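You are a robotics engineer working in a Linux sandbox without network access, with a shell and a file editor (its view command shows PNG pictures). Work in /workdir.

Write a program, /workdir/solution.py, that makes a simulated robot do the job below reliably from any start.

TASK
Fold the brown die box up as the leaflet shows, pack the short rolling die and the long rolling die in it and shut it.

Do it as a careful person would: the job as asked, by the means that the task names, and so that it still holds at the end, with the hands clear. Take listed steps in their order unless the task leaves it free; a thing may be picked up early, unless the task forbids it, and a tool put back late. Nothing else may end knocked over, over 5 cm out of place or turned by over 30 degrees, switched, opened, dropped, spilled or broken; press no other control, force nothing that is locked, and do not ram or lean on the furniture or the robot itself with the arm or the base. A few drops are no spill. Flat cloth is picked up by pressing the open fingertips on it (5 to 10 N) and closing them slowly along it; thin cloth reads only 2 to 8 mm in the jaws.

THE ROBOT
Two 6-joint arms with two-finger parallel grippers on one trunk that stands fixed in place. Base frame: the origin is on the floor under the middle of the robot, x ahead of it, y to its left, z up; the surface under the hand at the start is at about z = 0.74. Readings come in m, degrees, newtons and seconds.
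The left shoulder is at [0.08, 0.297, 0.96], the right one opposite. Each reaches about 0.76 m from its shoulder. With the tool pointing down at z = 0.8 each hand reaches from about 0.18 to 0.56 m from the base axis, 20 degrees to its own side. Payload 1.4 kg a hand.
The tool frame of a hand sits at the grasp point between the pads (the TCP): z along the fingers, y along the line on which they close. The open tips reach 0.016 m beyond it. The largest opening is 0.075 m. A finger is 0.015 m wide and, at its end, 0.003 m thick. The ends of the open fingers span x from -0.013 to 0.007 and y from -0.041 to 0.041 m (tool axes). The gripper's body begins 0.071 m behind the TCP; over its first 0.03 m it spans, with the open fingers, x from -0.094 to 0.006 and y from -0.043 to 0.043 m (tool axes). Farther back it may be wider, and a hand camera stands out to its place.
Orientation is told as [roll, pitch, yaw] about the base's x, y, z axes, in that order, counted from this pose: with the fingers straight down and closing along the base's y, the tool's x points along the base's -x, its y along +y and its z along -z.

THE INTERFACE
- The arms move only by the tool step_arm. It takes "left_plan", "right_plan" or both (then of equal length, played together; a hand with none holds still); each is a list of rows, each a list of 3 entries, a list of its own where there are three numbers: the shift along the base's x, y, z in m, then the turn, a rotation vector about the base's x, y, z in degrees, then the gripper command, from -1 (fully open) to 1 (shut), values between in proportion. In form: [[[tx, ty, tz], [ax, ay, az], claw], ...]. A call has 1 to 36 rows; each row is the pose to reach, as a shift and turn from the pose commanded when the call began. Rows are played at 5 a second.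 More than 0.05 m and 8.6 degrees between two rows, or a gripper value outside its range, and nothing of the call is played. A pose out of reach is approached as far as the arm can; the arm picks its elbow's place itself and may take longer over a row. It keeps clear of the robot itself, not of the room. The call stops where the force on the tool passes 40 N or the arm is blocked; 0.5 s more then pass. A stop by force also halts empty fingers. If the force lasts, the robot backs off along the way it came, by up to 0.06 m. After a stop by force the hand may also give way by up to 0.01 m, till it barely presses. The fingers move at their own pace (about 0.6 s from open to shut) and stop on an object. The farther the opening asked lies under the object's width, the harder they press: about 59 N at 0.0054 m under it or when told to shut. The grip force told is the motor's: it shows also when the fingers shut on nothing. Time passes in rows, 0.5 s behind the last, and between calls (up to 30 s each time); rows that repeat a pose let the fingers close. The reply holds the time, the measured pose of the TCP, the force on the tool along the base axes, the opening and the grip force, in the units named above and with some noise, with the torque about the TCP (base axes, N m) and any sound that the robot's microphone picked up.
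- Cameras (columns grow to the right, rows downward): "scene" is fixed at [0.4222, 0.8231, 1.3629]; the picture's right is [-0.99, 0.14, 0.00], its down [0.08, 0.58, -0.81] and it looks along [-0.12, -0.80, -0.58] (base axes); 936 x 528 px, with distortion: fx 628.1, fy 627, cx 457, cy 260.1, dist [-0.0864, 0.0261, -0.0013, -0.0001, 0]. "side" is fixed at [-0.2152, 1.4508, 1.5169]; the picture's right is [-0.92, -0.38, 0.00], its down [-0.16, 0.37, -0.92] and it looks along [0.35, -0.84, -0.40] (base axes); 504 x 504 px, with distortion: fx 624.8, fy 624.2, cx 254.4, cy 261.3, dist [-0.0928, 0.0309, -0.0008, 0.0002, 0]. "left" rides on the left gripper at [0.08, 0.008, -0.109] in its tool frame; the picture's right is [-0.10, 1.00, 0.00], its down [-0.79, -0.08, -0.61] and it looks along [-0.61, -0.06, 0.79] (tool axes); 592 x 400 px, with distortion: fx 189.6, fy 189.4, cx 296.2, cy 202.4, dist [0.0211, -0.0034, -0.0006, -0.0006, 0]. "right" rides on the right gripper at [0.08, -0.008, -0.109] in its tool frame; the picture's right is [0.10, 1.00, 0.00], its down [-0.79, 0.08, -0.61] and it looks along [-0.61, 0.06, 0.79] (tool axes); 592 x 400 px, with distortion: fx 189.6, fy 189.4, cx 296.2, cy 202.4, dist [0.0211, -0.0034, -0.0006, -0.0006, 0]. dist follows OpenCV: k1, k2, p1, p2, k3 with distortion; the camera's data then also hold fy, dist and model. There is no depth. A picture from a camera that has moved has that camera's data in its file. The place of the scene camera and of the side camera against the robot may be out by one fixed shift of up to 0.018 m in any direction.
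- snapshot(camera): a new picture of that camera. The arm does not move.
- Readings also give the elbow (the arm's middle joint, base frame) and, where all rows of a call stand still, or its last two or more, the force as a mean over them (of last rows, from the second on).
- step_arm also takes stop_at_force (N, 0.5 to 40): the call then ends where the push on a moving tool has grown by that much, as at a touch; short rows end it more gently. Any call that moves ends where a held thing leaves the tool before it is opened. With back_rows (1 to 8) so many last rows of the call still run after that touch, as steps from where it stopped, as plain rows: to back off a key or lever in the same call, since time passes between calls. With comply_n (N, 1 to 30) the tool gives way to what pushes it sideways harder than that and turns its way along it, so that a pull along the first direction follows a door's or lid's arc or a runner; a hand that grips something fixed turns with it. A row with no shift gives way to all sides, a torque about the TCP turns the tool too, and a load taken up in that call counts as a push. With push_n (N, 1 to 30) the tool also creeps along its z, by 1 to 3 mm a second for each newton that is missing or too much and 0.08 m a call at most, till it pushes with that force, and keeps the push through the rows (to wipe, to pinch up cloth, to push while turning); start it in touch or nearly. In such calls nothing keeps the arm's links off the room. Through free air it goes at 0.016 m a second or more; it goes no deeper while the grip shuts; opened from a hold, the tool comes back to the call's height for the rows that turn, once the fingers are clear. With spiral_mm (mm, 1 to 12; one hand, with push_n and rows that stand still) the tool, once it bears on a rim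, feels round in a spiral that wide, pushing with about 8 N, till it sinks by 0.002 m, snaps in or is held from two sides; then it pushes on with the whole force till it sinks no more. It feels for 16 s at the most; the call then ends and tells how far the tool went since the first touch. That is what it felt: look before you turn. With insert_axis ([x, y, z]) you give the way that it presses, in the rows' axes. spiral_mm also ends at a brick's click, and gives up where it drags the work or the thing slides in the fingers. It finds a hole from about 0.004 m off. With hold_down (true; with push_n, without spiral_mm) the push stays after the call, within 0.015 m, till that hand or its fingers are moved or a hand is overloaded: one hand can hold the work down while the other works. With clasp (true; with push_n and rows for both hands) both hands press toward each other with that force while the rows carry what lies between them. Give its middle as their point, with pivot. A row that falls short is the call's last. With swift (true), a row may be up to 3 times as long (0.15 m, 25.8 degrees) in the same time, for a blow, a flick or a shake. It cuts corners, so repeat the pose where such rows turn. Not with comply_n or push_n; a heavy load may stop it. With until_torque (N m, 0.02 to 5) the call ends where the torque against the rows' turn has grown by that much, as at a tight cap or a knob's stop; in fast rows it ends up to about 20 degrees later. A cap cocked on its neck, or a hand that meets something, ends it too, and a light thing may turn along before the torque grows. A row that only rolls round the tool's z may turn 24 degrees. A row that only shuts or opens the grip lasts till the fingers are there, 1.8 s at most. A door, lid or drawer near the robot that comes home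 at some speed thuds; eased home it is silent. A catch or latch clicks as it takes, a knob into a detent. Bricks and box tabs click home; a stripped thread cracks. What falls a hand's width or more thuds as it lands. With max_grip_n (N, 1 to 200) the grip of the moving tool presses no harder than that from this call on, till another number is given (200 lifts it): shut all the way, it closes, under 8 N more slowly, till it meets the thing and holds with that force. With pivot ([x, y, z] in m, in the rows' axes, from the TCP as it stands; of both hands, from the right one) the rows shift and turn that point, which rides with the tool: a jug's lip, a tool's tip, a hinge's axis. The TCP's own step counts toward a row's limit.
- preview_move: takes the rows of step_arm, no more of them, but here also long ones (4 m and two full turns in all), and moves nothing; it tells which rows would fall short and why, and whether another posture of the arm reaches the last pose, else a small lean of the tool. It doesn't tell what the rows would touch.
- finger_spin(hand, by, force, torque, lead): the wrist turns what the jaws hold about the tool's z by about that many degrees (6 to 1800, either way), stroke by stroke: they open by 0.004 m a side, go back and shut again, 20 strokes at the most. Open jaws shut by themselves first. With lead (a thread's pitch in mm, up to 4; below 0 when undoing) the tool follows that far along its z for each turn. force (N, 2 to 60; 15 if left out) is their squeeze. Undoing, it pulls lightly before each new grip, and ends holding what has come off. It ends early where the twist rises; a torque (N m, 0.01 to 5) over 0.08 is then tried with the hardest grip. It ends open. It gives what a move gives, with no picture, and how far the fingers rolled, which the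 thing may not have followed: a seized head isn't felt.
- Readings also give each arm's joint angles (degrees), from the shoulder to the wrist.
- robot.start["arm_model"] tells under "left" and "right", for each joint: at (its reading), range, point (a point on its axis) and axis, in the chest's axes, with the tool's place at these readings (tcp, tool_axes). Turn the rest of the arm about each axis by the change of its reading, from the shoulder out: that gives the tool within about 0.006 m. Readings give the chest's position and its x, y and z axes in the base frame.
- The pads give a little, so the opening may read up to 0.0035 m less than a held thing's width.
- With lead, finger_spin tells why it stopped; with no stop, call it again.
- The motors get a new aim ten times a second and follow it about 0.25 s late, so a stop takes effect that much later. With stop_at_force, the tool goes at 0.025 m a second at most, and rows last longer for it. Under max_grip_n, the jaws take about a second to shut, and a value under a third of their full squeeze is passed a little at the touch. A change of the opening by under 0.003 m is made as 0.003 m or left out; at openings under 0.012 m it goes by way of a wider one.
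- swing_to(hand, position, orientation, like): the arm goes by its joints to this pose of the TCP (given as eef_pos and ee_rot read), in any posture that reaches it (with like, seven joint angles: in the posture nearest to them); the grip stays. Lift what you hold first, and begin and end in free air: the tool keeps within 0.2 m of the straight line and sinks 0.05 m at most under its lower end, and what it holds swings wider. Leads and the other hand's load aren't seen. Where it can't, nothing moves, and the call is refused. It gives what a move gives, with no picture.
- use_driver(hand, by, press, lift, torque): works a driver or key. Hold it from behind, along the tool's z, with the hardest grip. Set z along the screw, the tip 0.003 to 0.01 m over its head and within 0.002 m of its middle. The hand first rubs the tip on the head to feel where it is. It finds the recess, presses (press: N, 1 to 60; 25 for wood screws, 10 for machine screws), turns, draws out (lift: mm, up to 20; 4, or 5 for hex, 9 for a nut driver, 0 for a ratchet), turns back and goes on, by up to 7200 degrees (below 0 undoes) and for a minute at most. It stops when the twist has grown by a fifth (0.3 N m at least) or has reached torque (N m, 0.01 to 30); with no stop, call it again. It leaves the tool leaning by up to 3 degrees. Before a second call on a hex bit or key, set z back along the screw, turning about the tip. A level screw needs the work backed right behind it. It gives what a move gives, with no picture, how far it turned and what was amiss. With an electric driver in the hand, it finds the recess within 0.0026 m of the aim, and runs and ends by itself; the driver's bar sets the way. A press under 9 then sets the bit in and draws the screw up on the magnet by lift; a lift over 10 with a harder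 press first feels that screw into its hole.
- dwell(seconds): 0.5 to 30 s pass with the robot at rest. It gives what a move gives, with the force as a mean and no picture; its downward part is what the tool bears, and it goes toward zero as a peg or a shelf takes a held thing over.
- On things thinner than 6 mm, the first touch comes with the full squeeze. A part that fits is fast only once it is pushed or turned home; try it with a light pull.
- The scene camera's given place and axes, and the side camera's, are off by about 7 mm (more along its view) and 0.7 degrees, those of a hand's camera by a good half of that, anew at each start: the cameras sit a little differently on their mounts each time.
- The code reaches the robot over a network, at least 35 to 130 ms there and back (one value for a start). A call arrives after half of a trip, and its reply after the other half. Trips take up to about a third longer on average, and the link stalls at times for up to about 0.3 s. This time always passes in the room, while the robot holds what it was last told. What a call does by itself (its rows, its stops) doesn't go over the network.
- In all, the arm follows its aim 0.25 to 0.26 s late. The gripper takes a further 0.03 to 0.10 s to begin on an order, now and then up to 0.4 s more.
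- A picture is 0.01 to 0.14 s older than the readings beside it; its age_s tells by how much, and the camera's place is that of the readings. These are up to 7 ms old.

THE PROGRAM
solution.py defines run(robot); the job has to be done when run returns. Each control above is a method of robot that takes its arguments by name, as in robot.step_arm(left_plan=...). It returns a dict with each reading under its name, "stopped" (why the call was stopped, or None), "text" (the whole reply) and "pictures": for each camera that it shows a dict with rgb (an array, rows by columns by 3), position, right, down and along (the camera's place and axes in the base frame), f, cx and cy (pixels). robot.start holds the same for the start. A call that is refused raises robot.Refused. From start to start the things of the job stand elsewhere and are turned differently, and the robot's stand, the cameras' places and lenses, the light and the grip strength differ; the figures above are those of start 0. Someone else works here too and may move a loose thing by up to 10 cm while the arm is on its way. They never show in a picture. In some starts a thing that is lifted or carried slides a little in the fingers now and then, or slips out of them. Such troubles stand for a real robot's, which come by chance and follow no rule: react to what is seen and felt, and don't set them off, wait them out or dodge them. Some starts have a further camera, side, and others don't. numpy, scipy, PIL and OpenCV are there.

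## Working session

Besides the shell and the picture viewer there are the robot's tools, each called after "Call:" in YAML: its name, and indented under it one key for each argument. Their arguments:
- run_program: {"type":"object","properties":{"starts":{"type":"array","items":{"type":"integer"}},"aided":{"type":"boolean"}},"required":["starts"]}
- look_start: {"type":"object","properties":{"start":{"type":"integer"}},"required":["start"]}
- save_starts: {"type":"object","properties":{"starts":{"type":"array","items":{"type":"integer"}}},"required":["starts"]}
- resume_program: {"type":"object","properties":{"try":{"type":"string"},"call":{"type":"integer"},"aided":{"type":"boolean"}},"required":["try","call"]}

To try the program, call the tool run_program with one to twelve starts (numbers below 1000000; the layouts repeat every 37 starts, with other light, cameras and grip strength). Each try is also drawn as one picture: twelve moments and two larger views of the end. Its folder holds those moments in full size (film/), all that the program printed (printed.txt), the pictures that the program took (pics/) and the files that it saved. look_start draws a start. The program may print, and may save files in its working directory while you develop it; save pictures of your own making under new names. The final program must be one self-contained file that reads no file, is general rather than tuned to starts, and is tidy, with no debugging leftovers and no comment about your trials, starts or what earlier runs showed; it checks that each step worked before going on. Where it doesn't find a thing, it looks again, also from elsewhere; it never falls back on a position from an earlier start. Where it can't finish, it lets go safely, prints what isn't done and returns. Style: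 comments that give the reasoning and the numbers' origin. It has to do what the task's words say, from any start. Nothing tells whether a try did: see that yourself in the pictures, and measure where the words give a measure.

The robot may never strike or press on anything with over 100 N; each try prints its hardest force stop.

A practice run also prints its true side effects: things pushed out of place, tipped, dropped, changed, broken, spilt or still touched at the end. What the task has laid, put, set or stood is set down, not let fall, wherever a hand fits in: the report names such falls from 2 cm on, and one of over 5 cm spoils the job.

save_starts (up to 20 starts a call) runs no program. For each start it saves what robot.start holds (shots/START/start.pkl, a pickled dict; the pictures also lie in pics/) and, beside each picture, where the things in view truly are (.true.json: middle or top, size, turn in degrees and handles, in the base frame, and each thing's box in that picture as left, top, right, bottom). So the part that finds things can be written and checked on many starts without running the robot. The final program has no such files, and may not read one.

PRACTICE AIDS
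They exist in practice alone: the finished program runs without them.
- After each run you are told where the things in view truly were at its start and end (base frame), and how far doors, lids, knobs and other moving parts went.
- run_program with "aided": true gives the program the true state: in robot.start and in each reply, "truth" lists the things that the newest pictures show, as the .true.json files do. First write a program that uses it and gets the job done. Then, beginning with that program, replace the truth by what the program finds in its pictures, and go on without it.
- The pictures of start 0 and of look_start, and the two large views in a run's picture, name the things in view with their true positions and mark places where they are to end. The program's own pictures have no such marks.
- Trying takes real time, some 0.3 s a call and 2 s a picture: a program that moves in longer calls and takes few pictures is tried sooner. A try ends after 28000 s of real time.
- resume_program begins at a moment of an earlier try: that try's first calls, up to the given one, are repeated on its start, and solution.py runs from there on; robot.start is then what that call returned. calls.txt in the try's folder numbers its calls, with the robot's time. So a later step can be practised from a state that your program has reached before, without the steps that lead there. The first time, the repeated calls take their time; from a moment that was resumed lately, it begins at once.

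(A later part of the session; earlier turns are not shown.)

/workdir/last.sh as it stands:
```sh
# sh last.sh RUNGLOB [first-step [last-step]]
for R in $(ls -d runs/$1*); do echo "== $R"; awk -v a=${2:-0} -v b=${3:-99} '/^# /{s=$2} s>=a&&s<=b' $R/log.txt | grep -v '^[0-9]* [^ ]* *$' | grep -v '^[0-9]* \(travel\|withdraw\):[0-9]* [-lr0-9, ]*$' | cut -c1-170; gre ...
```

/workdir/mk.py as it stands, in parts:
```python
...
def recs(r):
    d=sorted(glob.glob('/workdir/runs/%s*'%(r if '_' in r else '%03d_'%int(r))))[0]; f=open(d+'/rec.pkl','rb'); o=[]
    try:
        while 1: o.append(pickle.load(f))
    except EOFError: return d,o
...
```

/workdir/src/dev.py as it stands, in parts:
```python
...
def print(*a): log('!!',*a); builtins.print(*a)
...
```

```bash
cd /workdir && python3 sm.py 053 && sh last.sh 053_start24 8 9 | head -40 && sh last.sh 053_start8 8 9 | head -32
```

```text
053_start0 
   [7] the left hand does not reach [460.   6. 841.].  
   [7] the left hand does not reach [460.   6. 841.].  
   [7] the left hand does not reach [460.   6. 841.].  
   [7] STOP the left hand does not reach [460.   6. 841.]  
053_start1 T28/49/F19 
   [9] the tabs have not clicked home.  <238 raise_front:53 blocked> 
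   [9] stopped in row 15 (right hand): the arm was blocked; the commanded pose is now the measure  <265 raise_front:53 blocked> 
   [9] stopped in row 15 (right hand): the arm was blocked (hand on something outside); the comma  <292 raise_front:53 blocked> 
   [9] the arm was blocked; the commanded pose is now the measured one  
053_start2 <111 fold_side:12 force on> 
   [5] stopped in row 10 (right hand): the force on the tool passed its limit at 40 N (the readin  T62/2/F29 c@53 lock83 B47/22 W91/91 B45/18/62 
   END [] B=88 Lid=93 Lw=90 Rw=90 Fl=87 @=394,-1,0,88,0 short=373,25,3,-1,0 long=402,-16,3,-1,0 
053_start21 T64/2/F28 c@53 lock83 B46/0 W90/91 B46/0/65 
   END [] B=88 Lid=93 Lw=89 Rw=90 Fl=87 @=391,0,0,88,0 short=371,27,3,0,0 long=404,-18,3,-1,0 
053_start24 T15/57/F26 
   [9] the tabs have not clicked home.  
   [9] the tabs have not clicked home.  
   [9] the tabs have not clicked home.  
   [9] STOP the tabs have not clicked home  
053_start3 T61/4/F27 c@52 lock84 B44/1 W90/91 B46/1/65 
   END [] B=88 Lid=94 Lw=90 Rw=90 Fl=86 @=389,3,0,88,0 short=366,32,3,-1,0 long=399,-11,3,-1,0 
053_start31 T62/2/F26 c@46 lock81 
   [12] the back wall stands at only -2 degrees.  
   [12] the left hand does not reach [ 356.  286. 1025.]  
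   [12] the back wall stands at only -2 degrees.  
   [12] the left hand does not reach [ 357.  283. 1019.]  
   [12] the back wall stands at only -2 degrees.  
   [12] the left hand does not reach [ 357.  284. 1017.]  
   [12] STOP the back wall stands at only -2 degrees  
053_start4 T65/2/F30 c@53 lock83 B46/0 W90/92 B46/0/65 
   END [] B=88 Lid=94 Lw=90 Rw=91 Fl=86 @=390,-2,0,88,0 short=369,27,3,-1,0 long=406,-17,3,-3,0 
053_start5 T32/38/F24 
   [9] the tabs have not clicked home.  
   [9] the tabs have not clicked home.  
   [9] the tabs have not clicked home.  
   [9] STOP the tabs have not clicked home  
053_start6 
   [7] the right hand does not reach [228. -89. 759.].  
   [7] the right hand does not reach [230. -91. 759.].  
   [7] the right hand does not reach [231. -92. 759.].  
   [7] STOP the right hand does not reach [232. -94. 759.]  
053_start7 
   [1] the left hand holds 0.0 mm, not 28.  T57/1/F32 c@53 lock82 B44/21 W91/91 B48/19/62 
   END [] B=88 Lid=92 Lw=89 Rw=90 Fl=87 @=387,-26,0,90,0 short=363,1,3,4,0 long=405,-39,3,0,0 
053_start8 T25/51/F19 <210 raise_front:53 blocked> 
   [9] stopped in row 15 (right hand): the arm was blocked; the commanded pose is now the measure  
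   [9] the tabs have not clicked home.  
   [9] the tabs have not clicked home.  
   [9] STOP the tabs have not clicked home  
== runs/053_start24
# 8 lift the inner wall t=352
   look 466/37* y-4 T+5 Lf-5 l[1,-1,-3]
160 press:1 l1,-8,11 @=390,4,1,90,0
162 prise:22 l1,-7,10 r-3,-4,-1 
163 prise:24 T=29 I=30
165 prise:27 l1,-8,12 T=13 I=14
   look 306/36 y-3 T+11 I-14 Lf-5 r[0,1,3]
# 9 raise and lock the front wall t=394
   look 403/22 T+8 I-14 Lf-5 r[0,0,3]
   look 344/40 T+8 I-14 Lf-5
176 press:1 l1,-3,6 
178 curl_front:20 r-2,-8,11 F=27 T=20 @=392,5,0,91,0
179 clamp:3 r2,-8,9 g2.5 F=29 T=6 I=0 @=394,7,0,93,0
180 curl_front:22 r4,-3,11 g2.5 F=0 T=22 I=95
181 curl_front:24 T=20 I=97
182 curl_front:26 r2,-7,8 g2.5 F=44 T=15 I=52
184 curl_front:28 F=26 I=57
185 raise_front:24 g71.4 F=90 I=54
186 raise_front:41 r-1,2,20 Ls=82 Rf=92 T=20 I=101
187 raise_front:43 r0,9,32 g17.6 Ls=85 Rs=86 Rf=90 T=33 I=117
188 raise_front:45 Ls=87 T=42 I=124
189 raise_front:46 r1,2,18 g16.8 
190 raise_front:51 r0,1,-5 
191 raise_front:52 r1,6,-5 g12.0 T=50
192 raise_front:53 r1,5,3 g9.0 Rs=88 T=59 I=120
193 raise_front:54 T=54
194 raise_front:51 r-2,0,-10 T=50
195 raise_front:52 r-1,3,-10 g8.7 T=58 I=122
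196 raise_front:53 r-2,3,15 g8.7 T=60 I=119
197 raise_front:54 r-2,0,5 T=54
198 raise_front:51 r-2,-2,-9 T=51
199 raise_front:52 r-1,3,-9 g8.4 T=58 I=122
200 raise_front:53 r-3,3,16 g8.7 T=60 I=119
201 raise_front:54 r-2,0,4 T=54
202 raise_front:55 Ls=83 Rs=82 Lf=88 Rf=87 F=52 T=34 I=72
!! Could not raise and lock the front wall: the tabs have not clicked home.
# 9 raise and lock the front wall t=507
   look 308/19* T+56 I-72
   look 315/45* T+56 I-72
== runs/053_start8
# 8 lift the inner wall t=400
   look 436/16 x+3 y-4
178 press:1 l0,-7,11 @=389,5,1,90,0
180 prise:22 l0,-7,10 
181 prise:24 r-2,0,4 T=39 I=19
183 prise:27 l0,-7,11 T=20 I=7
   look 264/5 x+4 y-3 T+6 I-7 r[-1,1,3]
# 9 raise and lock the front wall t=442
   look 380/3 x+3 T+7 I-7
   look 359/22 T+7 I-7
193 hold_tray:7 l-4,1,-3 
194 press:1 l-1,-5,3 
196 curl_front:20 r-5,-10,3 F=8 T=52 I=12 @=391,7,0,91,0
197 clamp:3 r-2,-13,-4 g2.2 F=10 T=27 I=3 @=393,11,0,92,0
198 curl_front:22 r2,3,16 g2.1 F=0 T=34 I=83
199 curl_front:24 T=31 I=85
200 curl_front:26 r0,-7,5 g2.1 F=33 I=48
202 curl_front:28 F=19 T=25 I=51
203 raise_front:24 g70.9 F=86 T=23 I=48
204 raise_front:41 r-1,9,30 g37.5 Ls=81 Lf=103 Rf=106 F=92 T=17 I=80
205 raise_front:43 r-1,14,45 g19.2 Ls=83 Rs=84 Lf=97 Rf=100 T=0 I=107
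206 raise_front:45 Ls=86 Rs=87 Lf=90 Rf=90 F=90 T=13 I=130
207 raise_front:46 r-2,3,45 Rs=85 F=87 T=20 I=104
208 raise_front:51 r-1,2,22 
209 raise_front:52 r0,9,23 g11.1 F=89 I=116
210 raise_front:53 r-9,10,57 g8.9 I=122 @=386,8,1,90,1 row 15 (right hand): the arm was blocked
!! Could not raise and lock the front wall: stopped in row 15 (right hand): the arm was blocked; the commanded pose is now the measured one.
211 free:8 r4,-2,-11 Ls=82 Rs=83 Lf=88 Rf=88 F=52 T=17 I=70 @=390,22,0,90,0
212 rise:1 r6,-2,-8 
# 9 raise and lock the front wall t=525
   look 294/12** x+3 T+67 I-70
```

```bash
cd /workdir && for s in 24 8 1 5 21 2 3 4 7 31; do echo "== $s"; awk '/^# 8/{s=1} s' runs/053_start$s/log.txt | grep -E "prise:27|curl_front:(20|22|26)|clamp:3|raise_front:4[13]" | head -7 | cut -c1-90; done; sh last.sh 053_start0 6 7 | head -50; sh last.sh 053_start6 6 7 | head -50
```

```text
== 24
165 prise:27 l1,-8,12 T=13 I=14
178 curl_front:20 r-2,-8,11 F=27 T=20 @=392,5,0,91,0
179 clamp:3 r2,-8,9 g2.5 F=29 T=6 I=0 @=394,7,0,93,0
180 curl_front:22 r4,-3,11 g2.5 F=0 T=22 I=95
182 curl_front:26 r2,-7,8 g2.5 F=44 T=15 I=52
186 raise_front:41 r-1,2,20 Ls=82 Rf=92 T=20 I=101
187 raise_front:43 r0,9,32 g17.6 Ls=85 Rs=86 Rf=90 T=33 I=117
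== 8
183 prise:27 l0,-7,11 T=20 I=7
196 curl_front:20 r-5,-10,3 F=8 T=52 I=12 @=391,7,0,91,0
197 clamp:3 r-2,-13,-4 g2.2 F=10 T=27 I=3 @=393,11,0,92,0
198 curl_front:22 r2,3,16 g2.1 F=0 T=34 I=83
200 curl_front:26 r0,-7,5 g2.1 F=33 I=48
204 raise_front:41 r-1,9,30 g37.5 Ls=81 Lf=103 Rf=106 F=92 T=17 I=80
205 raise_front:43 r-1,14,45 g19.2 Ls=83 Rs=84 Lf=97 Rf=100 T=0 I=107
== 1
176 prise:27 l0,-9,12 T=20 I=5
189 curl_front:20 r-6,-11,3 F=8 T=54 I=9
190 clamp:3 r-3,-14,-1 g2.6 F=12 T=27 I=-1 @=394,6,0,92,0
191 curl_front:22 r-1,2,17 g2.3 F=0 T=38 I=78
193 curl_front:26 r-2,-9,5 g2.3 F=32 T=34 I=45
197 raise_front:41 r-1,3,14 Ls=84 Rs=84 Lf=92 Rf=92 F=91 T=33 I=96
198 raise_front:43 r-1,7,24 g8.3 Ls=87 Rs=87 Lf=90 Rf=90 T=54 I=124
== 5
176 prise:27 l0,-8,11 T=19 I=4
189 curl_front:20 r-2,-5,8 F=22 T=33 I=7 @=394,8,0,91,0
190 clamp:3 r4,-6,4 g2.2 T=14 I=-2 @=397,11,0,93,0
191 curl_front:22 r7,2,13 g2.2 F=0 T=57 I=60
193 curl_front:26 r4,-5,6 g2.2 F=40 T=36 I=34
197 raise_front:41 r1,4,13 Ls=84 Rs=84 Lf=93 Rf=93 F=91 T=37 I=93
198 raise_front:43 r1,8,22 g8.4 Ls=87 Rs=87 Lf=90 Rf=90 T=55 I=123
== 21
183 prise:27 l-2,-6,9 T=18 I=1
196 curl_front:20 r-2,-2,7 F=29 T=24
197 clamp:3 r-2,-2,7 g2.3 F=31 T=7 I=-8
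198 curl_front:22 r1,-1,9 g2.3 F=0 T=106 I=10
200 curl_front:26 r1,-5,5 g2.3 F=47 T=64 I=-2
204 raise_front:41 r-1,-3,-5 g32.7 Ls=91 Rs=91 Lf=92 Rf=92 F=90 T=99 I=50
205 raise_front:43 r0,2,9 g8.4 Ls=88 Rs=88 Lf=90 Rf=90 T=70 I=110
== 2
198 prise:27 l0,-6,12 T=19 I=4
211 curl_front:20 r-2,-3,6 F=27 T=25
212 clamp:3 r-3,-3,6 g2.3 F=29 T=9 I=-4
213 curl_front:22 r1,-1,5 g2.3 F=0 T=104 I=13
215 curl_front:26 r1,0,4 g2.2 F=53 T=57 I=-1
219 raise_front:41 Ls=91 Rs=90 Lf=93 F=90 T=99 I=43
220 raise_front:43 r1,2,7 g8.5 Ls=88 Rs=88 Lf=90 Rf=90 T=70 I=110
== 3
173 prise:27 l1,-6,11 T=19 I=5
186 curl_front:20 r-1,-1,6 F=24 T=24
187 clamp:3 r-1,0,6 g2.4 F=27 T=11 I=-5
188 curl_front:22 r3,0,10 g2.4 F=0 T=102 I=13
190 curl_front:26 r3,-3,5 g2.1 F=47 T=61 I=0
194 raise_front:41 r0,1,-5 Ls=90 Rs=90 Lf=90 Rf=90 F=89 T=97 I=49
195 raise_front:43 r-2,6,0 g21.7 Ls=88 Rs=88 T=72 I=102 row 12 (right hand): the held thin
== 4
177 prise:27 l3,-6,12 T=18 I=5
190 curl_front:20 r-3,-4,8 F=30 T=23
191 clamp:3 r-2,-2,6 g2.2 T=6 I=-4
192 curl_front:22 r1,-3,4 g2.2 Rf=92 F=0 T=112 I=6
194 curl_front:26 r0,-2,5 g2.2 Rf=90 F=56 T=53 I=0
198 raise_front:41 r-3,-5,-10 Ls=90 Rs=90 Lf=91 Rf=91 T=98 I=53
199 raise_front:43 g9.0 Ls=88 Rs=88 T=69 I=111
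== 7
187 prise:27 l0,-8,13 T=17 I=4
200 curl_front:20 r-1,-3,7 F=27 T=21
201 clamp:3 r-1,2,4 g2.4 F=30 T=2 I=-3
202 curl_front:22 r2,-1,15 g2.4 Ls=80 F=12 T=92 I=14
204 curl_front:26 r1,0,5 g2.4 F=55 T=52 I=1
208 raise_front:41 r-7,-4,-11 g32.9 Ls=90 Rs=90 Lf=90 Rf=90 T=97 I=57 row 23 (right hand):
209 raise_front:41 l-1,-5,6 r-5,-3,-13 g32.9 
== 31
182 prise:27 l1,-4,12 T=20 I=1
195 curl_front:20 r-1,-1,5 F=27 T=26
196 clamp:3 r-3,0,6 g2.1 F=30 T=8 I=-8
197 curl_front:22 r1,1,7 g2.1 F=0 T=106 I=10
199 curl_front:26 r0,-1,4 g2.1 F=48 T=62 I=-2
203 raise_front:41 r0,3,22 g36.9 Ls=92 Rs=91 Lf=103 Rf=103 F=91 T=85 I=21
204 raise_front:43 r1,4,12 g8.7 Ls=88 Rs=88 Lf=90 Rf=90 T=74 I=106
== runs/053_start0
# 6 fold in the far front ear t=252
   look 378/8** x+3
125 clamp:3 g2.0 
126 carry:5 g2.0 @=379,17,1,72,0
   look 377/12* x+3
   look 434/29 x+4
135 press:1 l-1,-2,7 
   look 336/7  r[0,0,2]
140 fold_ear:30 Rs=76 Rf=149
141 fold_ear:30 r5,1,4 Rf=157
143 fold_ear:32 Rs=80 Rf=92
   look 336/10 y+3 Rf-6 r[0,0,3]
# 7 fold in the near front ear t=312
!! Could not fold in the near front ear: the left hand does not reach [460.   6. 841.].
# 7 fold in the near front ear t=333
!! Could not fold in the near front ear: the left hand does not reach [460.   6. 841.].
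# 7 fold in the near front ear t=342
!! Could not fold in the near front ear: the left hand does not reach [460.   6. 841.].
# 7 fold in the near front ear t=352
!! STOP the left hand does not reach [460.   6. 841.]
== runs/053_start6
# 6 fold in the far front ear t=289
   look 277/9 x+6
131 clamp:3 g2.0 Rs=84 @=389,36,1,4,0
132 carry:5 g2.0 @=378,16,1,72,1
133 release:7 Rs=82
   look 176/5* y-3
   look 273/8* Ls-52
141 press:1 l-2,-4,7 
   look 157/4 Ls-52
146 fold_ear:30 Rf=142
147 fold_ear:30 Rf=149
149 fold_ear:32 Rs=79 Rf=88
   look 152/10 Ls-52
# 7 fold in the near front ear t=351
   look 205/5** y-8 Ls-52
158 clamp:3 g2.0 
159 carry:5 g2.0 @=385,12,1,90,0
   look 221/4* x+3 y-10 Ls-52
   look 255/15 y-3 Ls-52
167 press:1 l-3,-4,6 
   look 140/1 y-3 Ls-52
!! Could not fold in the near front ear: the right hand does not reach [228. -89. 759.].
# 7 fold in the near front ear t=413
   look 262/8 Ls-51
183 press:1 l-2,-4,6 @=387,10,0,90,0
   look 138/2 y-3 Ls-51
!! Could not fold in the near front ear: the right hand does not reach [230. -91. 759.].
# 7 fold in the near front ear t=447
   look 258/10 Ls-51
198 hold_tray:7 l-6,2,-4 
199 press:1 l-3,-3,6 
   look 140/4 y-4 Ls-51
!! Could not fold in the near front ear: the right hand does not reach [231. -92. 759.].
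207 release:4 @=388,8,1,90,0
# 7 fold in the near front ear t=481
   look 253/16 Ls-51
215 press:1 l-2,-4,6 
   look 142/0 y-3 Ls-51
!! STOP the right hand does not reach [232. -94. 759.]
```

```bash
cd /workdir && sh last.sh 053_start31 0 3; sh last.sh 053_start2 5 5 | head -30; grep -l leant runs/053*/log.txt
```

```text
== runs/053_start31
# 0 find the blank and the dies t=0
1 travel:2 @=363,276,0,93,0 short=205,410,0,-43,0 long=330,-37,0,23,0
   survey 207/8 166/5 163/21 151/1 221/3 116/9 290/1  3 3
   dies short +1,-1 +4 L63 long  +8,+10 +0 L78 place [395.0, 40.0] 180
# 1 move the short die aside t=33
   die short -3,+0 +0 L63
23 clamp:3 g27.7 short=204,408,0,-43,0
24 pick:25 l6,0,-2 g27.7 short=214,408,31,-43,2
25 travel:2 l7,3,-7 g27.7 short=334,420,18,1,2
26 lay:3 g27.7 short=328,418,3,0,1
27 lay:4 g27.9 
# 2 move the long die aside t=56
   die long  +2,+6 +0 L78
34 clamp:3 g27.6 long=331,-40,0,22,0
35 pick:25 r1,-3,-6 g27.6 long=333,-38,27,22,0
36 travel:2 r-7,-5,-18 g27.6 long=532,-289,11,-1,1
37 lay:3 r-2,1,-4 g27.6 long=536,-284,1,-1,1
38 lay:4 r-2,1,-5 g27.9 
# 3 lay the blank straight t=80
   look 552/7 y+4
46 straighten:21 @=362,139,0,134,0 short=241,229,3,38,0
47 straighten:21 @=371,63,1,161,0 short=221,89,3,65,0
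   look 468/30*  l[1,-3,1] r[1,0,2]
53 straighten:21 @=387,42,0,177,0 short=236,26,3,81,0
   look 484/20 y+4 r[1,0,2]
   survey 167/4 144/12 162/1 140/13 184/6 144/5 177/14 135/3 219/1  7 7
== runs/053_start2
# 5 fold up the second side t=217
   look 523/16 x+3
102 press:1 l-3,-4,3 
104 prise:22 r-5,-3,-1 
105 prise:24 r-4,-1,1 Rs=48
106 prise:26 Rs=51
107 prise:27 l-1,-4,4 Rs=26
   look 238/6 x+3
111 fold_side:12 r-4,-89,-18  row 10 (right hand): the force on the tool passed its limit at 40 N (the readings are from after the stop)
!! Could not fold up the second side: stopped in row 10 (right hand): the force on the tool passed its limit at 40 N (the readings are from after the stop); the commanded
112 free:8 r1,-6,-5 
113 rise:1 r0,-7,-4 
# 5 fold up the second side t=258
   look 482/25 
126 press:1 l-1,-3,4 
128 fold_side:12 r0,-4,4 Rs=139 Rf=-8 Rb=-8
129 fold_side:14 Rf=-11 Rb=-11
130 fold_side:15 Rs=83 Rf=-1 Rb=-1
   look 527/14* 
== runs/053_start21
# 5 fold up the second side t=220
   look 494/19 x+4
107 prise:24 Rs=46
109 prise:27 l-1,-4,2 Rs=24
   look 276/16 x+4
113 fold_side:12 r2,-1,6 Rs=138 Rf=-6 Rb=-6
114 fold_side:14 Rf=-9 Rb=-9
115 fold_side:15 Rs=82 Rf=-1 Rb=-1
   look 517/13* x+4 r[1,1,3]
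```

```bash
cd /workdir && cat src/30_sight.py src/40_eyes.py; cat rd.py lk.py vw.py cls.py
```

```text
# --------------------------------------------------------------------- sight

class Picture:
    """One picture, sorted by colour into table, card and the rest."""

    def __init__(self, data):
        self.p = 1000 * np.array(data["position"])
        self.C = np.array([data["right"], data["down"], data["along"]]).T
        self.K = np.array([[data["f"], 0, data["cx"]], [0, data.get("fy", data["f"]), data["cy"]], [0, 0, 1]])
        self.dist = np.array(data.get("dist", np.zeros(5)), float)
        self.arm = self.q = self.plan = None
        rgb = data["rgb"].astype(np.float32)
        self.light = cv2.GaussianBlur(rgb[..., 1], (0, 0), 0.5)
        # Zero on card and on its dark cut edges alike, and linear, so that blur does not shift an edge.
        self.green = cv2.GaussianBlur(rgb[..., 1] - 0.87 * rgb[..., 0], (0, 0), 0.7)
        r, g, b = np.moveaxis(cv2.GaussianBlur(rgb, (0, 0), 0.9) + 1, 2, 0)
        hue, warmth = (g - r) / (g + r), (g - b) / (g + b)
        # The table's hue is about 0.2, that of grey things 0 and that of card -0.07; card lacks blue.
        self.table = ((hue > 0.1) & (warmth > -0.02) & (g > 30)).astype(np.float32)
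        self.card = ((hue < -0.02) & (hue > -0.2) & (warmth > 0.06) & (warmth < 0.3) & (g > 40)).astype(np.float32)

    def place(self, pose):
        (self.p, self.C), self.plan = pose, None

    def project(self, points, pose=None):
        p, C = pose or (self.p, self.C)
        d = (points - p) @ C
        x, y = np.moveaxis(np.clip(d[..., :2] / np.maximum(d[..., 2:], 1e-3), -2.2, 2.2), -1, 0)
        k1, k2, p1, p2, _ = self.dist
        r2 = x * x + y * y
        k = 1 + r2 * (k1 + r2 * k2)
        return np.stack([x * k + 2 * p1 * x * y + p2 * (r2 + 2 * x * x),
                         y * k + 2 * p2 * x * y + p1 * (r2 + 2 * y * y)], -1) * self.K.diagonal()[:2] + self.K[:2, 2]

    @staticmethod
    def sample(layer, pixels):
        return map_coordinates(layer, [pixels[..., 1], pixels[..., 0]], order=1, cval=0.0)

    def shadow(self, points):
        """Where the sight lines through these points meet the table."""
        drop = np.maximum(self.p[2] - points[..., 2:], 10)
        return self.p[:2] + (points[..., :2] - self.p[:2]) * (self.p[2] - TABLE) / drop

    def outline(self, thing, spacing=4.0):
        """Points where the thing should stand out against the table, as weights of its corners, and
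        for each a direction along its edge that has the table on the right."""
        solids = thing.solids()
        corners = np.vstack(solids)
        flat = self.shadow(corners)
        starts = np.cumsum([0] + [len(s) for s in solids])
        rings = [a + cv2.convexHull(flat[a:b].astype(np.float32), returnPoints=False).ravel()
                 for a, b in zip(starts, starts[1:])]
        first, second = np.concatenate(rings), np.concatenate([np.roll(ring, -1) for ring in rings])
        along = flat[second] - flat[first]
        out = along[:, ::-1] * [1, -1] / (np.linalg.norm(along, axis=1)[:, None] + 1e-9)
        counts = (np.linalg.norm(corners[second] - corners[first], axis=1) / spacing - 0.7).astype(int)
        edge = np.repeat(np.arange(len(first)), counts)
        t = np.concatenate([(np.arange(n) + 0.9) / (n + 0.8) for n in counts])
        weights = np.eye(len(corners))[first[edge]] * (1 - t)[:, None] + np.eye(len(corners))[second[edge]] * t[:, None]
        points, keep = weights @ corners, True
        for beyond in 0.3, 3, 6:
            probe = self.shadow(points) + beyond * out[edge]
            depth = probe @ out.T - (flat[first] * out).sum(1)
            keep &= np.maximum.reduceat(depth, np.cumsum([0] + [len(r) for r in rings[:-1]]), axis=1).min(1) > 0
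        keep &= (points[:, 2] < self.p[2] - 30) & ((points - self.p) @ self.C[:, 2] > 40)
        return weights[keep], (corners[second] - corners[first])[edge][keep]

    def edges(self, thing, reach):
        """Look up to `reach` pixels across the outline for the step into green.
        Gives corner weights, edge normals and the edge's pixels."""
        weights, along = self.outline(thing)
        points = weights @ np.vstack(thing.solids())
        pixels = self.project(points)
        tangent = self.project(points + 0.01 * along) - pixels
        normal = tangent[:, ::-1] * [-1, 1] / (np.linalg.norm(tangent, axis=1)[:, None] + 1e-9)
        offsets = np.arange(-reach - 1, reach + 1.1, 0.5)
        profile = self.sample(self.green, pixels[:, None] + offsets[:, None] * normal[:, None])
        slope = profile[:, 2:] - profile[:, :-2]
        i, k = np.arange(len(points)), slope[:, 1:-1].argmax(1) + 1
        a, b, c = slope[i, k - 1], slope[i, k], slope[i, k + 1]
        found = pixels + normal * (offsets[k + 1] + 0.25 * np.clip((a - c) / (a - 2 * b + c - 1e-9), -1, 1))[:, None]
        inside = ((pixels > 6) & (pixels < np.array(self.green.shape[::-1]) - 6)).all(1)
        good = (inside & (b >= np.maximum(a, c)) & (b > 0.15 * self.sample(self.green, found + 3 * normal))
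                & (self.sample(self.table, found + 2.5 * normal) > 0.7) & (self.sample(self.table, found + 4 * normal) > 0.7))
        good &= np.max([self.sample(self.card, found - d * normal) for d in (2, 3.5, 5, 7)], axis=0) > 0.7
        return weights[good], normal[good], found[good]

    def spread_out(self, layer, height=0.0, unseen=0.0):
        """A layer of the picture as it falls on the grid at this height over the table."""
        grid = GRID + vec(0, 0, height)
        pixels = self.project(grid).astype(np.float32)
        pixels[(grid - self.p) @ self.C[:, 2] < 20] = -9
        return cv2.remap(layer, pixels, None, cv2.INTER_LINEAR, borderValue=unseen)

    def from_above(self):
        """On the grid: 1 where card is seen, -1 where the table is, else 0."""
        if self.plan is None:
            self.plan = self.spread_out(self.card - self.table)
        return self.plan

    def stencil(self, thing):
        """The grid cells that the thing hides from this camera."""
        return cells(self.shadow(solid) for solid in thing.solids())

    def score(self, thing):
        return float(self.from_above()[self.stencil(thing) > 0].sum())

    def dies(self):
        """Oblongs of a die's size that are neither table nor card. A die's flanks mirror what it lies on,
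        so it is its top that shows."""
        steel = self.spread_out(1 - self.card - self.table, Die.HEIGHT, 1) > 0.5
        steel = cv2.morphologyEx(steel.astype(np.uint8), cv2.MORPH_OPEN, disc(5))
        count, blobs, sizes, _ = cv2.connectedComponentsWithStats(steel)
        found = []
        for i in range(1, count):
            area = sizes[i, cv2.CC_STAT_AREA] * CELL ** 2
            if 1100 < area < 4200:
                points = GRID[blobs == i][:, :2]
                variances, axes = np.linalg.eigh(np.cov(points.T))
                width, length = np.sqrt(12 * variances)
                if 22 < width < 45 and 52 < length < 105 and area > 0.93 * width * length:
                    found.append(Die(*points.mean(0), heading(axes[:, 1]), length))
        return found

    def tip_error(self):
        """Where the camera truly sits against the open fingertips, less where it is told to; None if unclear."""
        p, C = self.arm.mount
        tips, seen = vec((5, -39, 16), (5, 39, 16)), []    # the corners that the camera sees as their points
        across, down = np.arange(-14, 14, 0.25), np.arange(-14, 20, 0.25)
        for x, y in self.project(tips, (p, C)):
            patch = self.sample(self.light, np.stack(np.meshgrid(x + across, y + down), -1))
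            finger, ground = np.percentile(patch[-24:], 15), np.percentile(patch[:48], 30)
            _, blobs = cv2.connectedComponents((patch < (finger + ground) / 2).astype(np.uint8))
            if ground < 1.5 * finger or not blobs[-1].any():
                return None
            mask = blobs == np.bincount(blobs[-1][blobs[-1] > 0]).argmax()
            top = np.argmax(mask.sum(1) >= 4)
            if not 0 < top < len(down) - 8:
                return None
            seen.append((x + across[mask[top + 8]].mean(), y + down[top]))
        best = least_squares(lambda e: (self.project(tips, (p + e, C)) - seen).ravel(), np.zeros(3))
        return best.x if abs(best.fun).max() < 1.5 else None


CELL = 2.5
GRID = np.stack(np.broadcast_arrays(np.arange(-50, 1000, CELL), np.arange(-650, 750, CELL)[:, None], TABLE), -1)


def cells(outlines):
    """The grid cells inside any of these convex outlines."""
    mask = np.zeros(GRID.shape[:2], np.uint8)
    for outline in outlines:
        corners = np.clip((outline[:, :2] - GRID[0, 0, :2]) / CELL, -999, 999)
        cv2.fillConvexPoly(mask, cv2.convexHull((16 * corners).astype(np.int32)), 1, shift=4)
    return mask


def disc(radius):
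    return cv2.getStructuringElement(cv2.MORPH_ELLIPSE, (2 * int(radius / CELL) + 1,) * 2)


def distance_from(mask):
    """A function that tells how far a point is from the nearest cell of the mask."""
    distances = CELL * cv2.distanceTransform((mask == 0).astype(np.uint8), cv2.DIST_L2, 5)
    return lambda p: float(Picture.sample(distances, (p[None, :2] - GRID[0, 0, :2]) / CELL)[0])


def search(pictures, box, yaws, reach):
    """The place within `reach` mm, and the turn, at which the box covers the most card and the least table."""
    best, n = (-np.inf, box), int(reach / CELL)
    maps = [np.pad(picture.from_above(), n) for picture in pictures]
    for yaw in yaws:
        trial, scores = box.but({"yaw": yaw}), np.zeros((2 * n + 1,) * 2, np.float32)
        for picture, plan in zip(pictures, maps):
            mask = picture.stencil(trial).astype(np.float32)
            x, y, w, h = cv2.boundingRect(mask.astype(np.uint8))
            if w:
                scores += cv2.matchTemplate(plan[y:y + h + 2 * n, x:x + w + 2 * n], mask[y:y + h, x:x + w], cv2.TM_CCORR)
        _, score, _, (i, j) = cv2.minMaxLoc(scores)
        if score > best[0]:
            best = score, trial.but({"x": box.state["x"] + CELL * (i - n), "y": box.state["y"] + CELL * (j - n)})
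    return best[1]


Fit = namedtuple("Fit", "thing points strays weight")
NOISE = 0.8     # pixels for each edge point: four times their scatter, since neighbours err together


def fit(pictures, thing, spread, slack, reaches=(10, 6, 4, 2, 2)):
    """Lay the thing's outline on the pictures' edges.

    spread: the entries of its state that may change, and by about how much. slack: how far each camera
    may be off (mm, degrees); the pictures' poses are corrected. The result holds the thing, the numbers
    of edge points that fit and that do not, and the information matrix."""
    names, n = list(spread), len(spread)
    prior = np.r_[list(spread.values()), np.tile(np.repeat(slack, 3), len(pictures))]
    starts = [(picture.p, picture.C) for picture in pictures]

    def unpack(x):
        return (thing.but({name: thing.state[name] + e for name, e in zip(names, x)}),
                [displaced(start, e) for start, e in zip(starts, x[n:].reshape(-1, 6))])

    def misses(x):
        trial, poses = unpack(x)
        corners = np.vstack(trial.solids())
        return np.concatenate([((picture.project(weights @ corners, pose) - found) * normal).sum(1)
                               for picture, pose, (weights, normal, found) in zip(pictures, poses, edges)])

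    x = np.zeros(len(prior))
    for reach in reaches:
        edges = [picture.edges(unpack(x)[0], reach) for picture in pictures]
        miss = misses(x)
        J = np.stack([(misses(x + 1e-3 * e) - miss) * 1e3 for e in np.eye(len(x))], 1)
        step, weight = 0, np.ones(len(miss))
        for _ in range(6):
            H = J.T * weight @ J / NOISE ** 2 + np.diag(prior ** -2.0)
            step = -np.linalg.solve(H, J.T * weight @ miss / NOISE ** 2 + x / prior ** 2)
            weight = 1 / (1 + (4 * (miss + J @ step) / reach) ** 2)
        x = x + step
        for picture, pose in zip(pictures, unpack(x)[1]):
            picture.place(pose)
    close = abs(misses(x)) < 0.9
    return Fit(unpack(x)[0], close.sum(), (~close).sum(), H)


FOCUS = 150.0   # a camera's error is told for the point this far ahead of it: about where the fingertips are


def displaced(pose, error):
    p, C = pose
    turned = turn(error[3:]) @ C
    return p + error[:3] + FOCUS * (C - turned)[:, 2], turned


def displacement(pose, other):
    return np.r_[other[0] - pose[0] + FOCUS * (other[1] - pose[1])[:, 2], rotvec(other[1] @ pose[1].T)]
# ---------------------------------------------------------------------- eyes

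Sighting = namedtuple("Sighting", "arm q pose weight place")


class Eyes:
    """Takes pictures, and uses the flat blank as a target to learn how the arms and cameras truly sit."""

    def __init__(self, robot):
        self.robot = robot
        self.scene = np.zeros(6)    # the scene camera's error
        self.told = Picture(robot.link.start["pictures"]["scene"])
        self.told = self.told.p, self.told.C
        self.sightings = []         # camera poses in the blank's frame
        self.places = []            # where the blank lay for them: x, y, yaw

    def take(self, arm=None):
        """A picture from this arm's camera, else from the scene camera."""
        name = arm.name if arm else "scene"
        picture = Picture(self.robot.link.snapshot(camera=name)["pictures"][name])
        if arm:
            R = picture.C @ arm.mount[1].T
            picture.arm, picture.q = arm, arm.settled(joints(arm.side, picture.p - R @ arm.mount[0], R))
            arm.nudge = np.zeros(3)
            arm.renew()
        picture.place(self.pose(arm, picture.q))
        return picture

    def pose(self, arm, q):
        return arm.camera(q) if arm else displaced(self.told, self.scene)

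    def sight(self, picture, blank):
        """Note the camera's pose against the flat blank; False if the blank is not clearly seen."""
        arm = picture.arm
        error = picture.tip_error() if arm and arm.gap > OPEN - 1 else None
        if error is not None:
            arm.tip_errors.append(error)
        seen = search([picture], blank, blank.state["yaw"] + np.arange(-8, 9, 4), 70)
        result = fit([picture], seen, {}, (15, 4), (16, 10, 6, 4, 3, 2, 2))
        if result.points < 90 or result.strays > 0.18 * result.points:
            return False
        frame = seen.frame
        back = np.kron(np.eye(2), frame.R)
        self.sightings.append(Sighting(arm, picture.q, (frame.local(picture.p), frame.R.T @ picture.C),
                                       back.T @ result.weight @ back, len(self.places) - 1))
        return True

    def calibrate(self):
        """Find the joint zeros, shifts and skews that explain all sightings; gives the blank's last place."""
        arms = self.robot.arms
        whiten = []
        for s in self.sightings:
            # Besides the picture's own doubt, a hand is about 1.2 mm and 0.2 degrees off from pose to pose.
            scatter = np.repeat((1.2, 0.2) if s.arm else (0.2, 0.02), 3)
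            whiten.append(np.linalg.inv(np.linalg.cholesky(np.linalg.inv(s.weight) + np.diag(scatter ** 2))))

        def misses(x):
            self.scene, self.places = x[24:30], list(x[30:].reshape(-1, 3))
            out = [self.scene / np.repeat((12, 0.7), 3)]
            for arm, e in zip(arms, x[:24].reshape(2, 12)):
                arm.zero, arm.shift, arm.skew, arm.nudge = e[:6], e[6:9], e[9:], np.zeros(3)
                # The errors in the sizes that the robot's description gives: degrees in the wrist, yet only
                # some millimetres at the hand.
                home = joints(arm.side, vec(350, 250 * arm.side, 900), rpy())
                out += [arm.zero / vec(1, 1, 1, 2.5, 2.5, 2.5), arm.skew / 0.4,
                        (chain(arm.side, home + arm.zero)[2] + arm.shift - chain(arm.side, home)[2]) / 5]
            for s, W in zip(self.sightings, whiten):
                frame, (p, C) = Frame(*self.places[s.place]), self.pose(s.arm, s.q)
                out.append(W @ displacement(s.pose, (frame.local(p), frame.R.T @ C)))
            return np.concatenate(out)

        x = np.concatenate([np.r_[arm.zero, arm.shift, arm.skew] for arm in arms] + [self.scene] + self.places)
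        best = least_squares(misses, x + 1e-3, loss="soft_l1", f_scale=2, x_scale="jac", ftol=1e-4)
        misses(best.x)
        for arm in arms:
            arm.renew()
        return Box(*self.places[-1])
"""python3 rd.py RUN a b hand : readings"""
import sys,mk,numpy as np
_,o=mk.recs(sys.argv[1]); h=sys.argv[4]
for e in o:
    r=e['r']
    if int(sys.argv[2])<=e['n']<=int(sys.argv[3]) and h+'_eef_pos' in r: print(e['n'],e['tag'],(1000*np.array(r[h+'_eef_pos'])-[0,0,740]).round().astype(int).tolist(),np.round(r[h+'_ee_rot']).astype(int).tolist(),'F',np.round(r[h+'_wrist_force']).astype(int).tolist(),'g%.1f %.0fN'%(1000*r[h+'_finger_gap'],r[h+'_gripper_force']))
"""offline look: python3 lk.py RUN scene_call 'bent' -> v/a.png"""
from lib import *
import lib,zlib
class FL:
    class Refused(Exception): pass
    def __init__(s,st,pics): s.start=st; s.pics=pics
    def snapshot(s,camera): return {'pictures':{camera:s.pics[camera]}}
def job_at(run,n,o=None):
    o=o or recs(run); d,_=mk.recs(run); i=[e['n'] for e in o].index(n); k=i
    while 'pic' in o[k-1] and o[k-1]['cam']!='scene': k-=1
    pics={e['cam']:e['pic'] for e in o[k:i+1]}
    st=pickle.load(open('shots/%d/start.pkl'%(int(d.split('start')[1])%37),'rb'))
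    cams=pickle.load(open(sorted(glob.glob('runs/*_start'+d.split('start')[1]+'/cams.pkl'))[-1],'rb'))
    st={**st,'pictures':{c:{**p,'rgb':np.zeros((9,9,3))} for c,p in cams.items()}}
    j=Job(FL(st,pics)); D=pickle.loads(o[i-1]['job']); A={a.name:a for a in j.arms}
    for a,e in zip(j.arms,D['arms']): a.__dict__.update(e); a.aim=Aim(*a.aim)
    j.eyes.scene=D['scene']; j.box=Box(0,0,0).but(D['box']); j.dies=[Die(0,0,0,0).but(v) for v in D['dies']]
    return j,[A[c] for c in pics if c!='scene'],truebox(o[i]['th']) if 'brown die box' in o[i]['th'] else None,pics
def err(B,T): return ' '.join('%s%+.0f'%(k,wrap(B.state[k]-T.state[k])) for k in B.state if abs(wrap(B.state[k]-T.state[k]))>2.5) if T else str({k:round(v) for k,v in B.state.items()})
_fit=lib.fit; LAST=[]
def fit2(p,*a,**k): r=_fit(p,*a,**k); LAST.append([p,r,a[0]]); return r
lib.fit=fit2
if __name__=='__main__':
    j,arms,T,pics=job_at(sys.argv[1],int(sys.argv[2])); print('before',err(j.box,T))
    try: print(j.locate(arms,eval(sys.argv[3]),len(sys.argv)>4))
    except Trouble as e: print(e)
    for P,r,b0 in LAST: print('start',err(b0,T),'->',r.points,r.strays,err(r.thing,T))
    P,r,b0=max(LAST,key=lambda x:x[1].points-2*x[1].strays)
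    ims=[draw(pics[p.arm.name if p.arm else 'scene'],p,r.thing) for p in P]; out=[]
    for im,p in zip(ims,P):
        c=p.project(r.thing.frame.world((60,0,40)))*2; x,y=int(np.clip(c[0]-300,0,im.shape[1]-600)),int(np.clip(c[1]-300,0,im.shape[0]-600)); out.append(im[y:y+600,x:x+600])
    cv2.imwrite('v/a.png',np.hstack(out))
"""python3 vw.py RUN n1 n2 ... : pictures of these calls with the true (red) outline from the camera pose that the program used"""
from lib import *
o=recs(sys.argv[1]); ims=[]
for e in o:
    if str(e['n']) in sys.argv[2:] and 'pic' in e:
        im=e['pic']['rgb'][...,::-1]
        if e['cam']=='scene': im=im[60:460,180:772]
        im=im.copy(); cv2.putText(im,'%d %s'%(e['n'],e['cam']),(4,14),0,.5,(0,255,255),1); ims.append(im)
while len(ims)%2: ims.append(0*ims[0])
cv2.imwrite('v/a.png',np.vstack([np.hstack(ims[i:i+2]) for i in range(0,len(ims),2)]))
"""python3 cls.py RUN n1 n2 : picture beside its colour classes"""
from lib import *
o=recs(sys.argv[1]); ims=[]
for e in o:
    if str(e['n']) in sys.argv[2:] and 'pic' in e:
        P=Picture(e['pic']); im=e['pic']['rgb'][...,::-1]; c=np.dstack([0*P.card,P.table*160,P.card*255]).astype(np.uint8)
        if e['cam']=='scene': im,c=im[60:460,180:772],c[60:460,180:772]
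        ims.append(np.hstack([im,c]))
cv2.imwrite('v/a.png',np.vstack(ims))
```

```bash
cd /workdir && python3 rd.py 053_start2 107 113 right; sed -n '/^# 6/,/^# 7/p' runs/053_start6/log.txt | head -24; ls runs/053_start6/pics | sed -n '1,200p' | tr '\n' ' ' | cut -c1-1500
```

```text
107 prise:27 [389, -118, 50] [14, -3, -1] F [6, 3, -2] g0.0 46N
110 fold_side:11 [388, -129, 39] [41, -2, -1] F [-2, 1, 1] g0.0 46N
111 fold_side:12 [386, -113, 20] [41, 0, -2] F [0, 0, 0] g0.0 0N
112 free:8 [389, -154, 54] [40, 0, -2] F [1, 1, -4] g0.0 0N
113 rise:1 [387, -154, 106] [40, 0, -2] F [3, 1, -4] g0.0 0N
# 6 fold in the far front ear t=289
127 travel:2 
128 travel:2 
   look 277/9 x+6
131 clamp:3 g2.0 Rs=84 @=389,36,1,4,0
132 carry:5 g2.0 @=378,16,1,72,1
133 release:7 Rs=82
   look 176/5* y-3
136 travel:2 
137 travel:2 
   look 273/8* Ls-52
140 hold_tray:7 
141 press:1 l-2,-4,7 
142 travel:2 
   look 157/4 Ls-52
145 travel:2 
146 fold_ear:30 Rf=142
147 fold_ear:30 Rf=149
148 fold_ear:31 
149 fold_ear:32 Rs=79 Rf=88
150 travel:2 
   look 152/10 Ls-52
# 7 fold in the near front ear t=351
000_left.json 000_left.png 000_right.json 000_right.png 000_scene.json 000_scene.png 000_side.json 000_side.png 002_left.json 002_left.png 003_right.json 003_right.png 004_scene.json 004_scene.png 006_left.json 006_left.png 009_left.json 009_left.png 011_left.json 011_left.png 015_right.json 015_right.png 018_right.json 018_right.png 020_right.json 020_right.png 023_scene.json 023_scene.png 026_left.json 026_left.png 041_right.json 041_right.png 054_left.json 054_left.png 055_right.json 055_right.png 056_scene.json 056_scene.png 064_left.json 064_left.png 065_right.json 065_right.png 066_scene.json 066_scene.png 071_left.json 071_left.png 072_right.json 072_right.png 073_scene.json 073_scene.png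 074_left.json 074_left.png 075_right.json 075_right.png 076_scene.json 076_scene.png 078_left.json 078_left.png 081_left.json 081_left.png 083_left.json 083_left.png 085_left.json 085_left.png 089_right.json 089_right.png 092_right.json 092_right.png 094_right.json 094_right.png 096_right.json 096_right.png 099_scene.json 099_scene.png 101_right.json 101_right.png 102_left.json 102_left.png 103_scene.json 103_scene.png 112_left.json 112_left.png 113_scene.json 113_scene.png 120_left.json 120_left.png 121_scene.json 121_scene.png 128_left.json 128_left.png 129_right.json 129_right.png 130_scene.json 130_scene.png 132_left.json 132_left.png 133_right.json 133_right.png 134_scene.json 134_scene.png 142_right.json 142_right.png 143_scene.json 143_scene.png 150_left.json 150_left.png 151_r
```

```bash
cd /workdir && python3 lk.py 053_start6 139 "('left side','right side')" loose; cp v/a.png v/b.png; python3 cls.py 053_start6 138 139; python3 - <<'E'
import mk
_,o=mk.recs('053_start2')
print([e['r'] for e in o if e['n']==111])
E
grep -n "^111\|^11[0-2]" runs/053_start2/calls.txt | cut -c1-400
```

```text
before y-3
2.4078681213259867
start y-3 -> 276 17 
start y-3 -> 276 17 
start y-3 left side-52 -> 273 8 left side-52
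[{'stopped': 'stopped in row 10 (right hand): the force on the tool passed its limit at 40 N (the readings are from after the stop); the commanded pose is now the measured one', 't': 245.5, 'left_eef_pos': [0.3854, 0.0512, 0.7608], 'left_ee_rot': [-26.8, 0.5, -0.6], 'left_wrist_force': [2.0, -1.1, 0.1], 'left_ft_torque': [-0.07, 0.01, 0.06], 'left_finger_gap': 0.0, 'left_gripper_force': 41.1, 'left_joint angles': [25.1, 44.8, 0.0, 100.1, 23.7, 65.6, 27.1], 'left_elbow': [0.2461, 0.213, 1.147], 'right_eef_pos': [0.3865, -0.113, 0.7598], 'right_ee_rot': [40.9, -0.2, -1.8], 'right_wrist_force': [-0.3, 0.1, -0.3], 'right_ft_torque': [0.09, -0.01, -0.08], 'right_finger_gap': 0.0, 'right_gripper_force': 0.2, 'right_joint angles': [11.8, 42.9, 0.0, 111.6, 13.7, 50.5, 17.8], 'right_elbow': [0.2549, -0.259, 1.153], "right joints allow a turn about the tool's z of": [100.0, -140.0], 'chest position': [0.0, 0.0001, 0.9598], 'chest axes': [[1.0, 0.0, 0.0], [0.0, 1.0, 0.0], [0.0, 0.0, 1.0]], 'stops so far': '1, the hardest at 40 N', 'stopped in row 10 (right hand)': 'the force on the tool passed its limit at 40 N (the readings are from after the stop); the commanded pose is now the measured one'}]
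110:110 243.0 s step_arm
111:111 245.5 s step_arm
112:112 247.6 s step_arm
```

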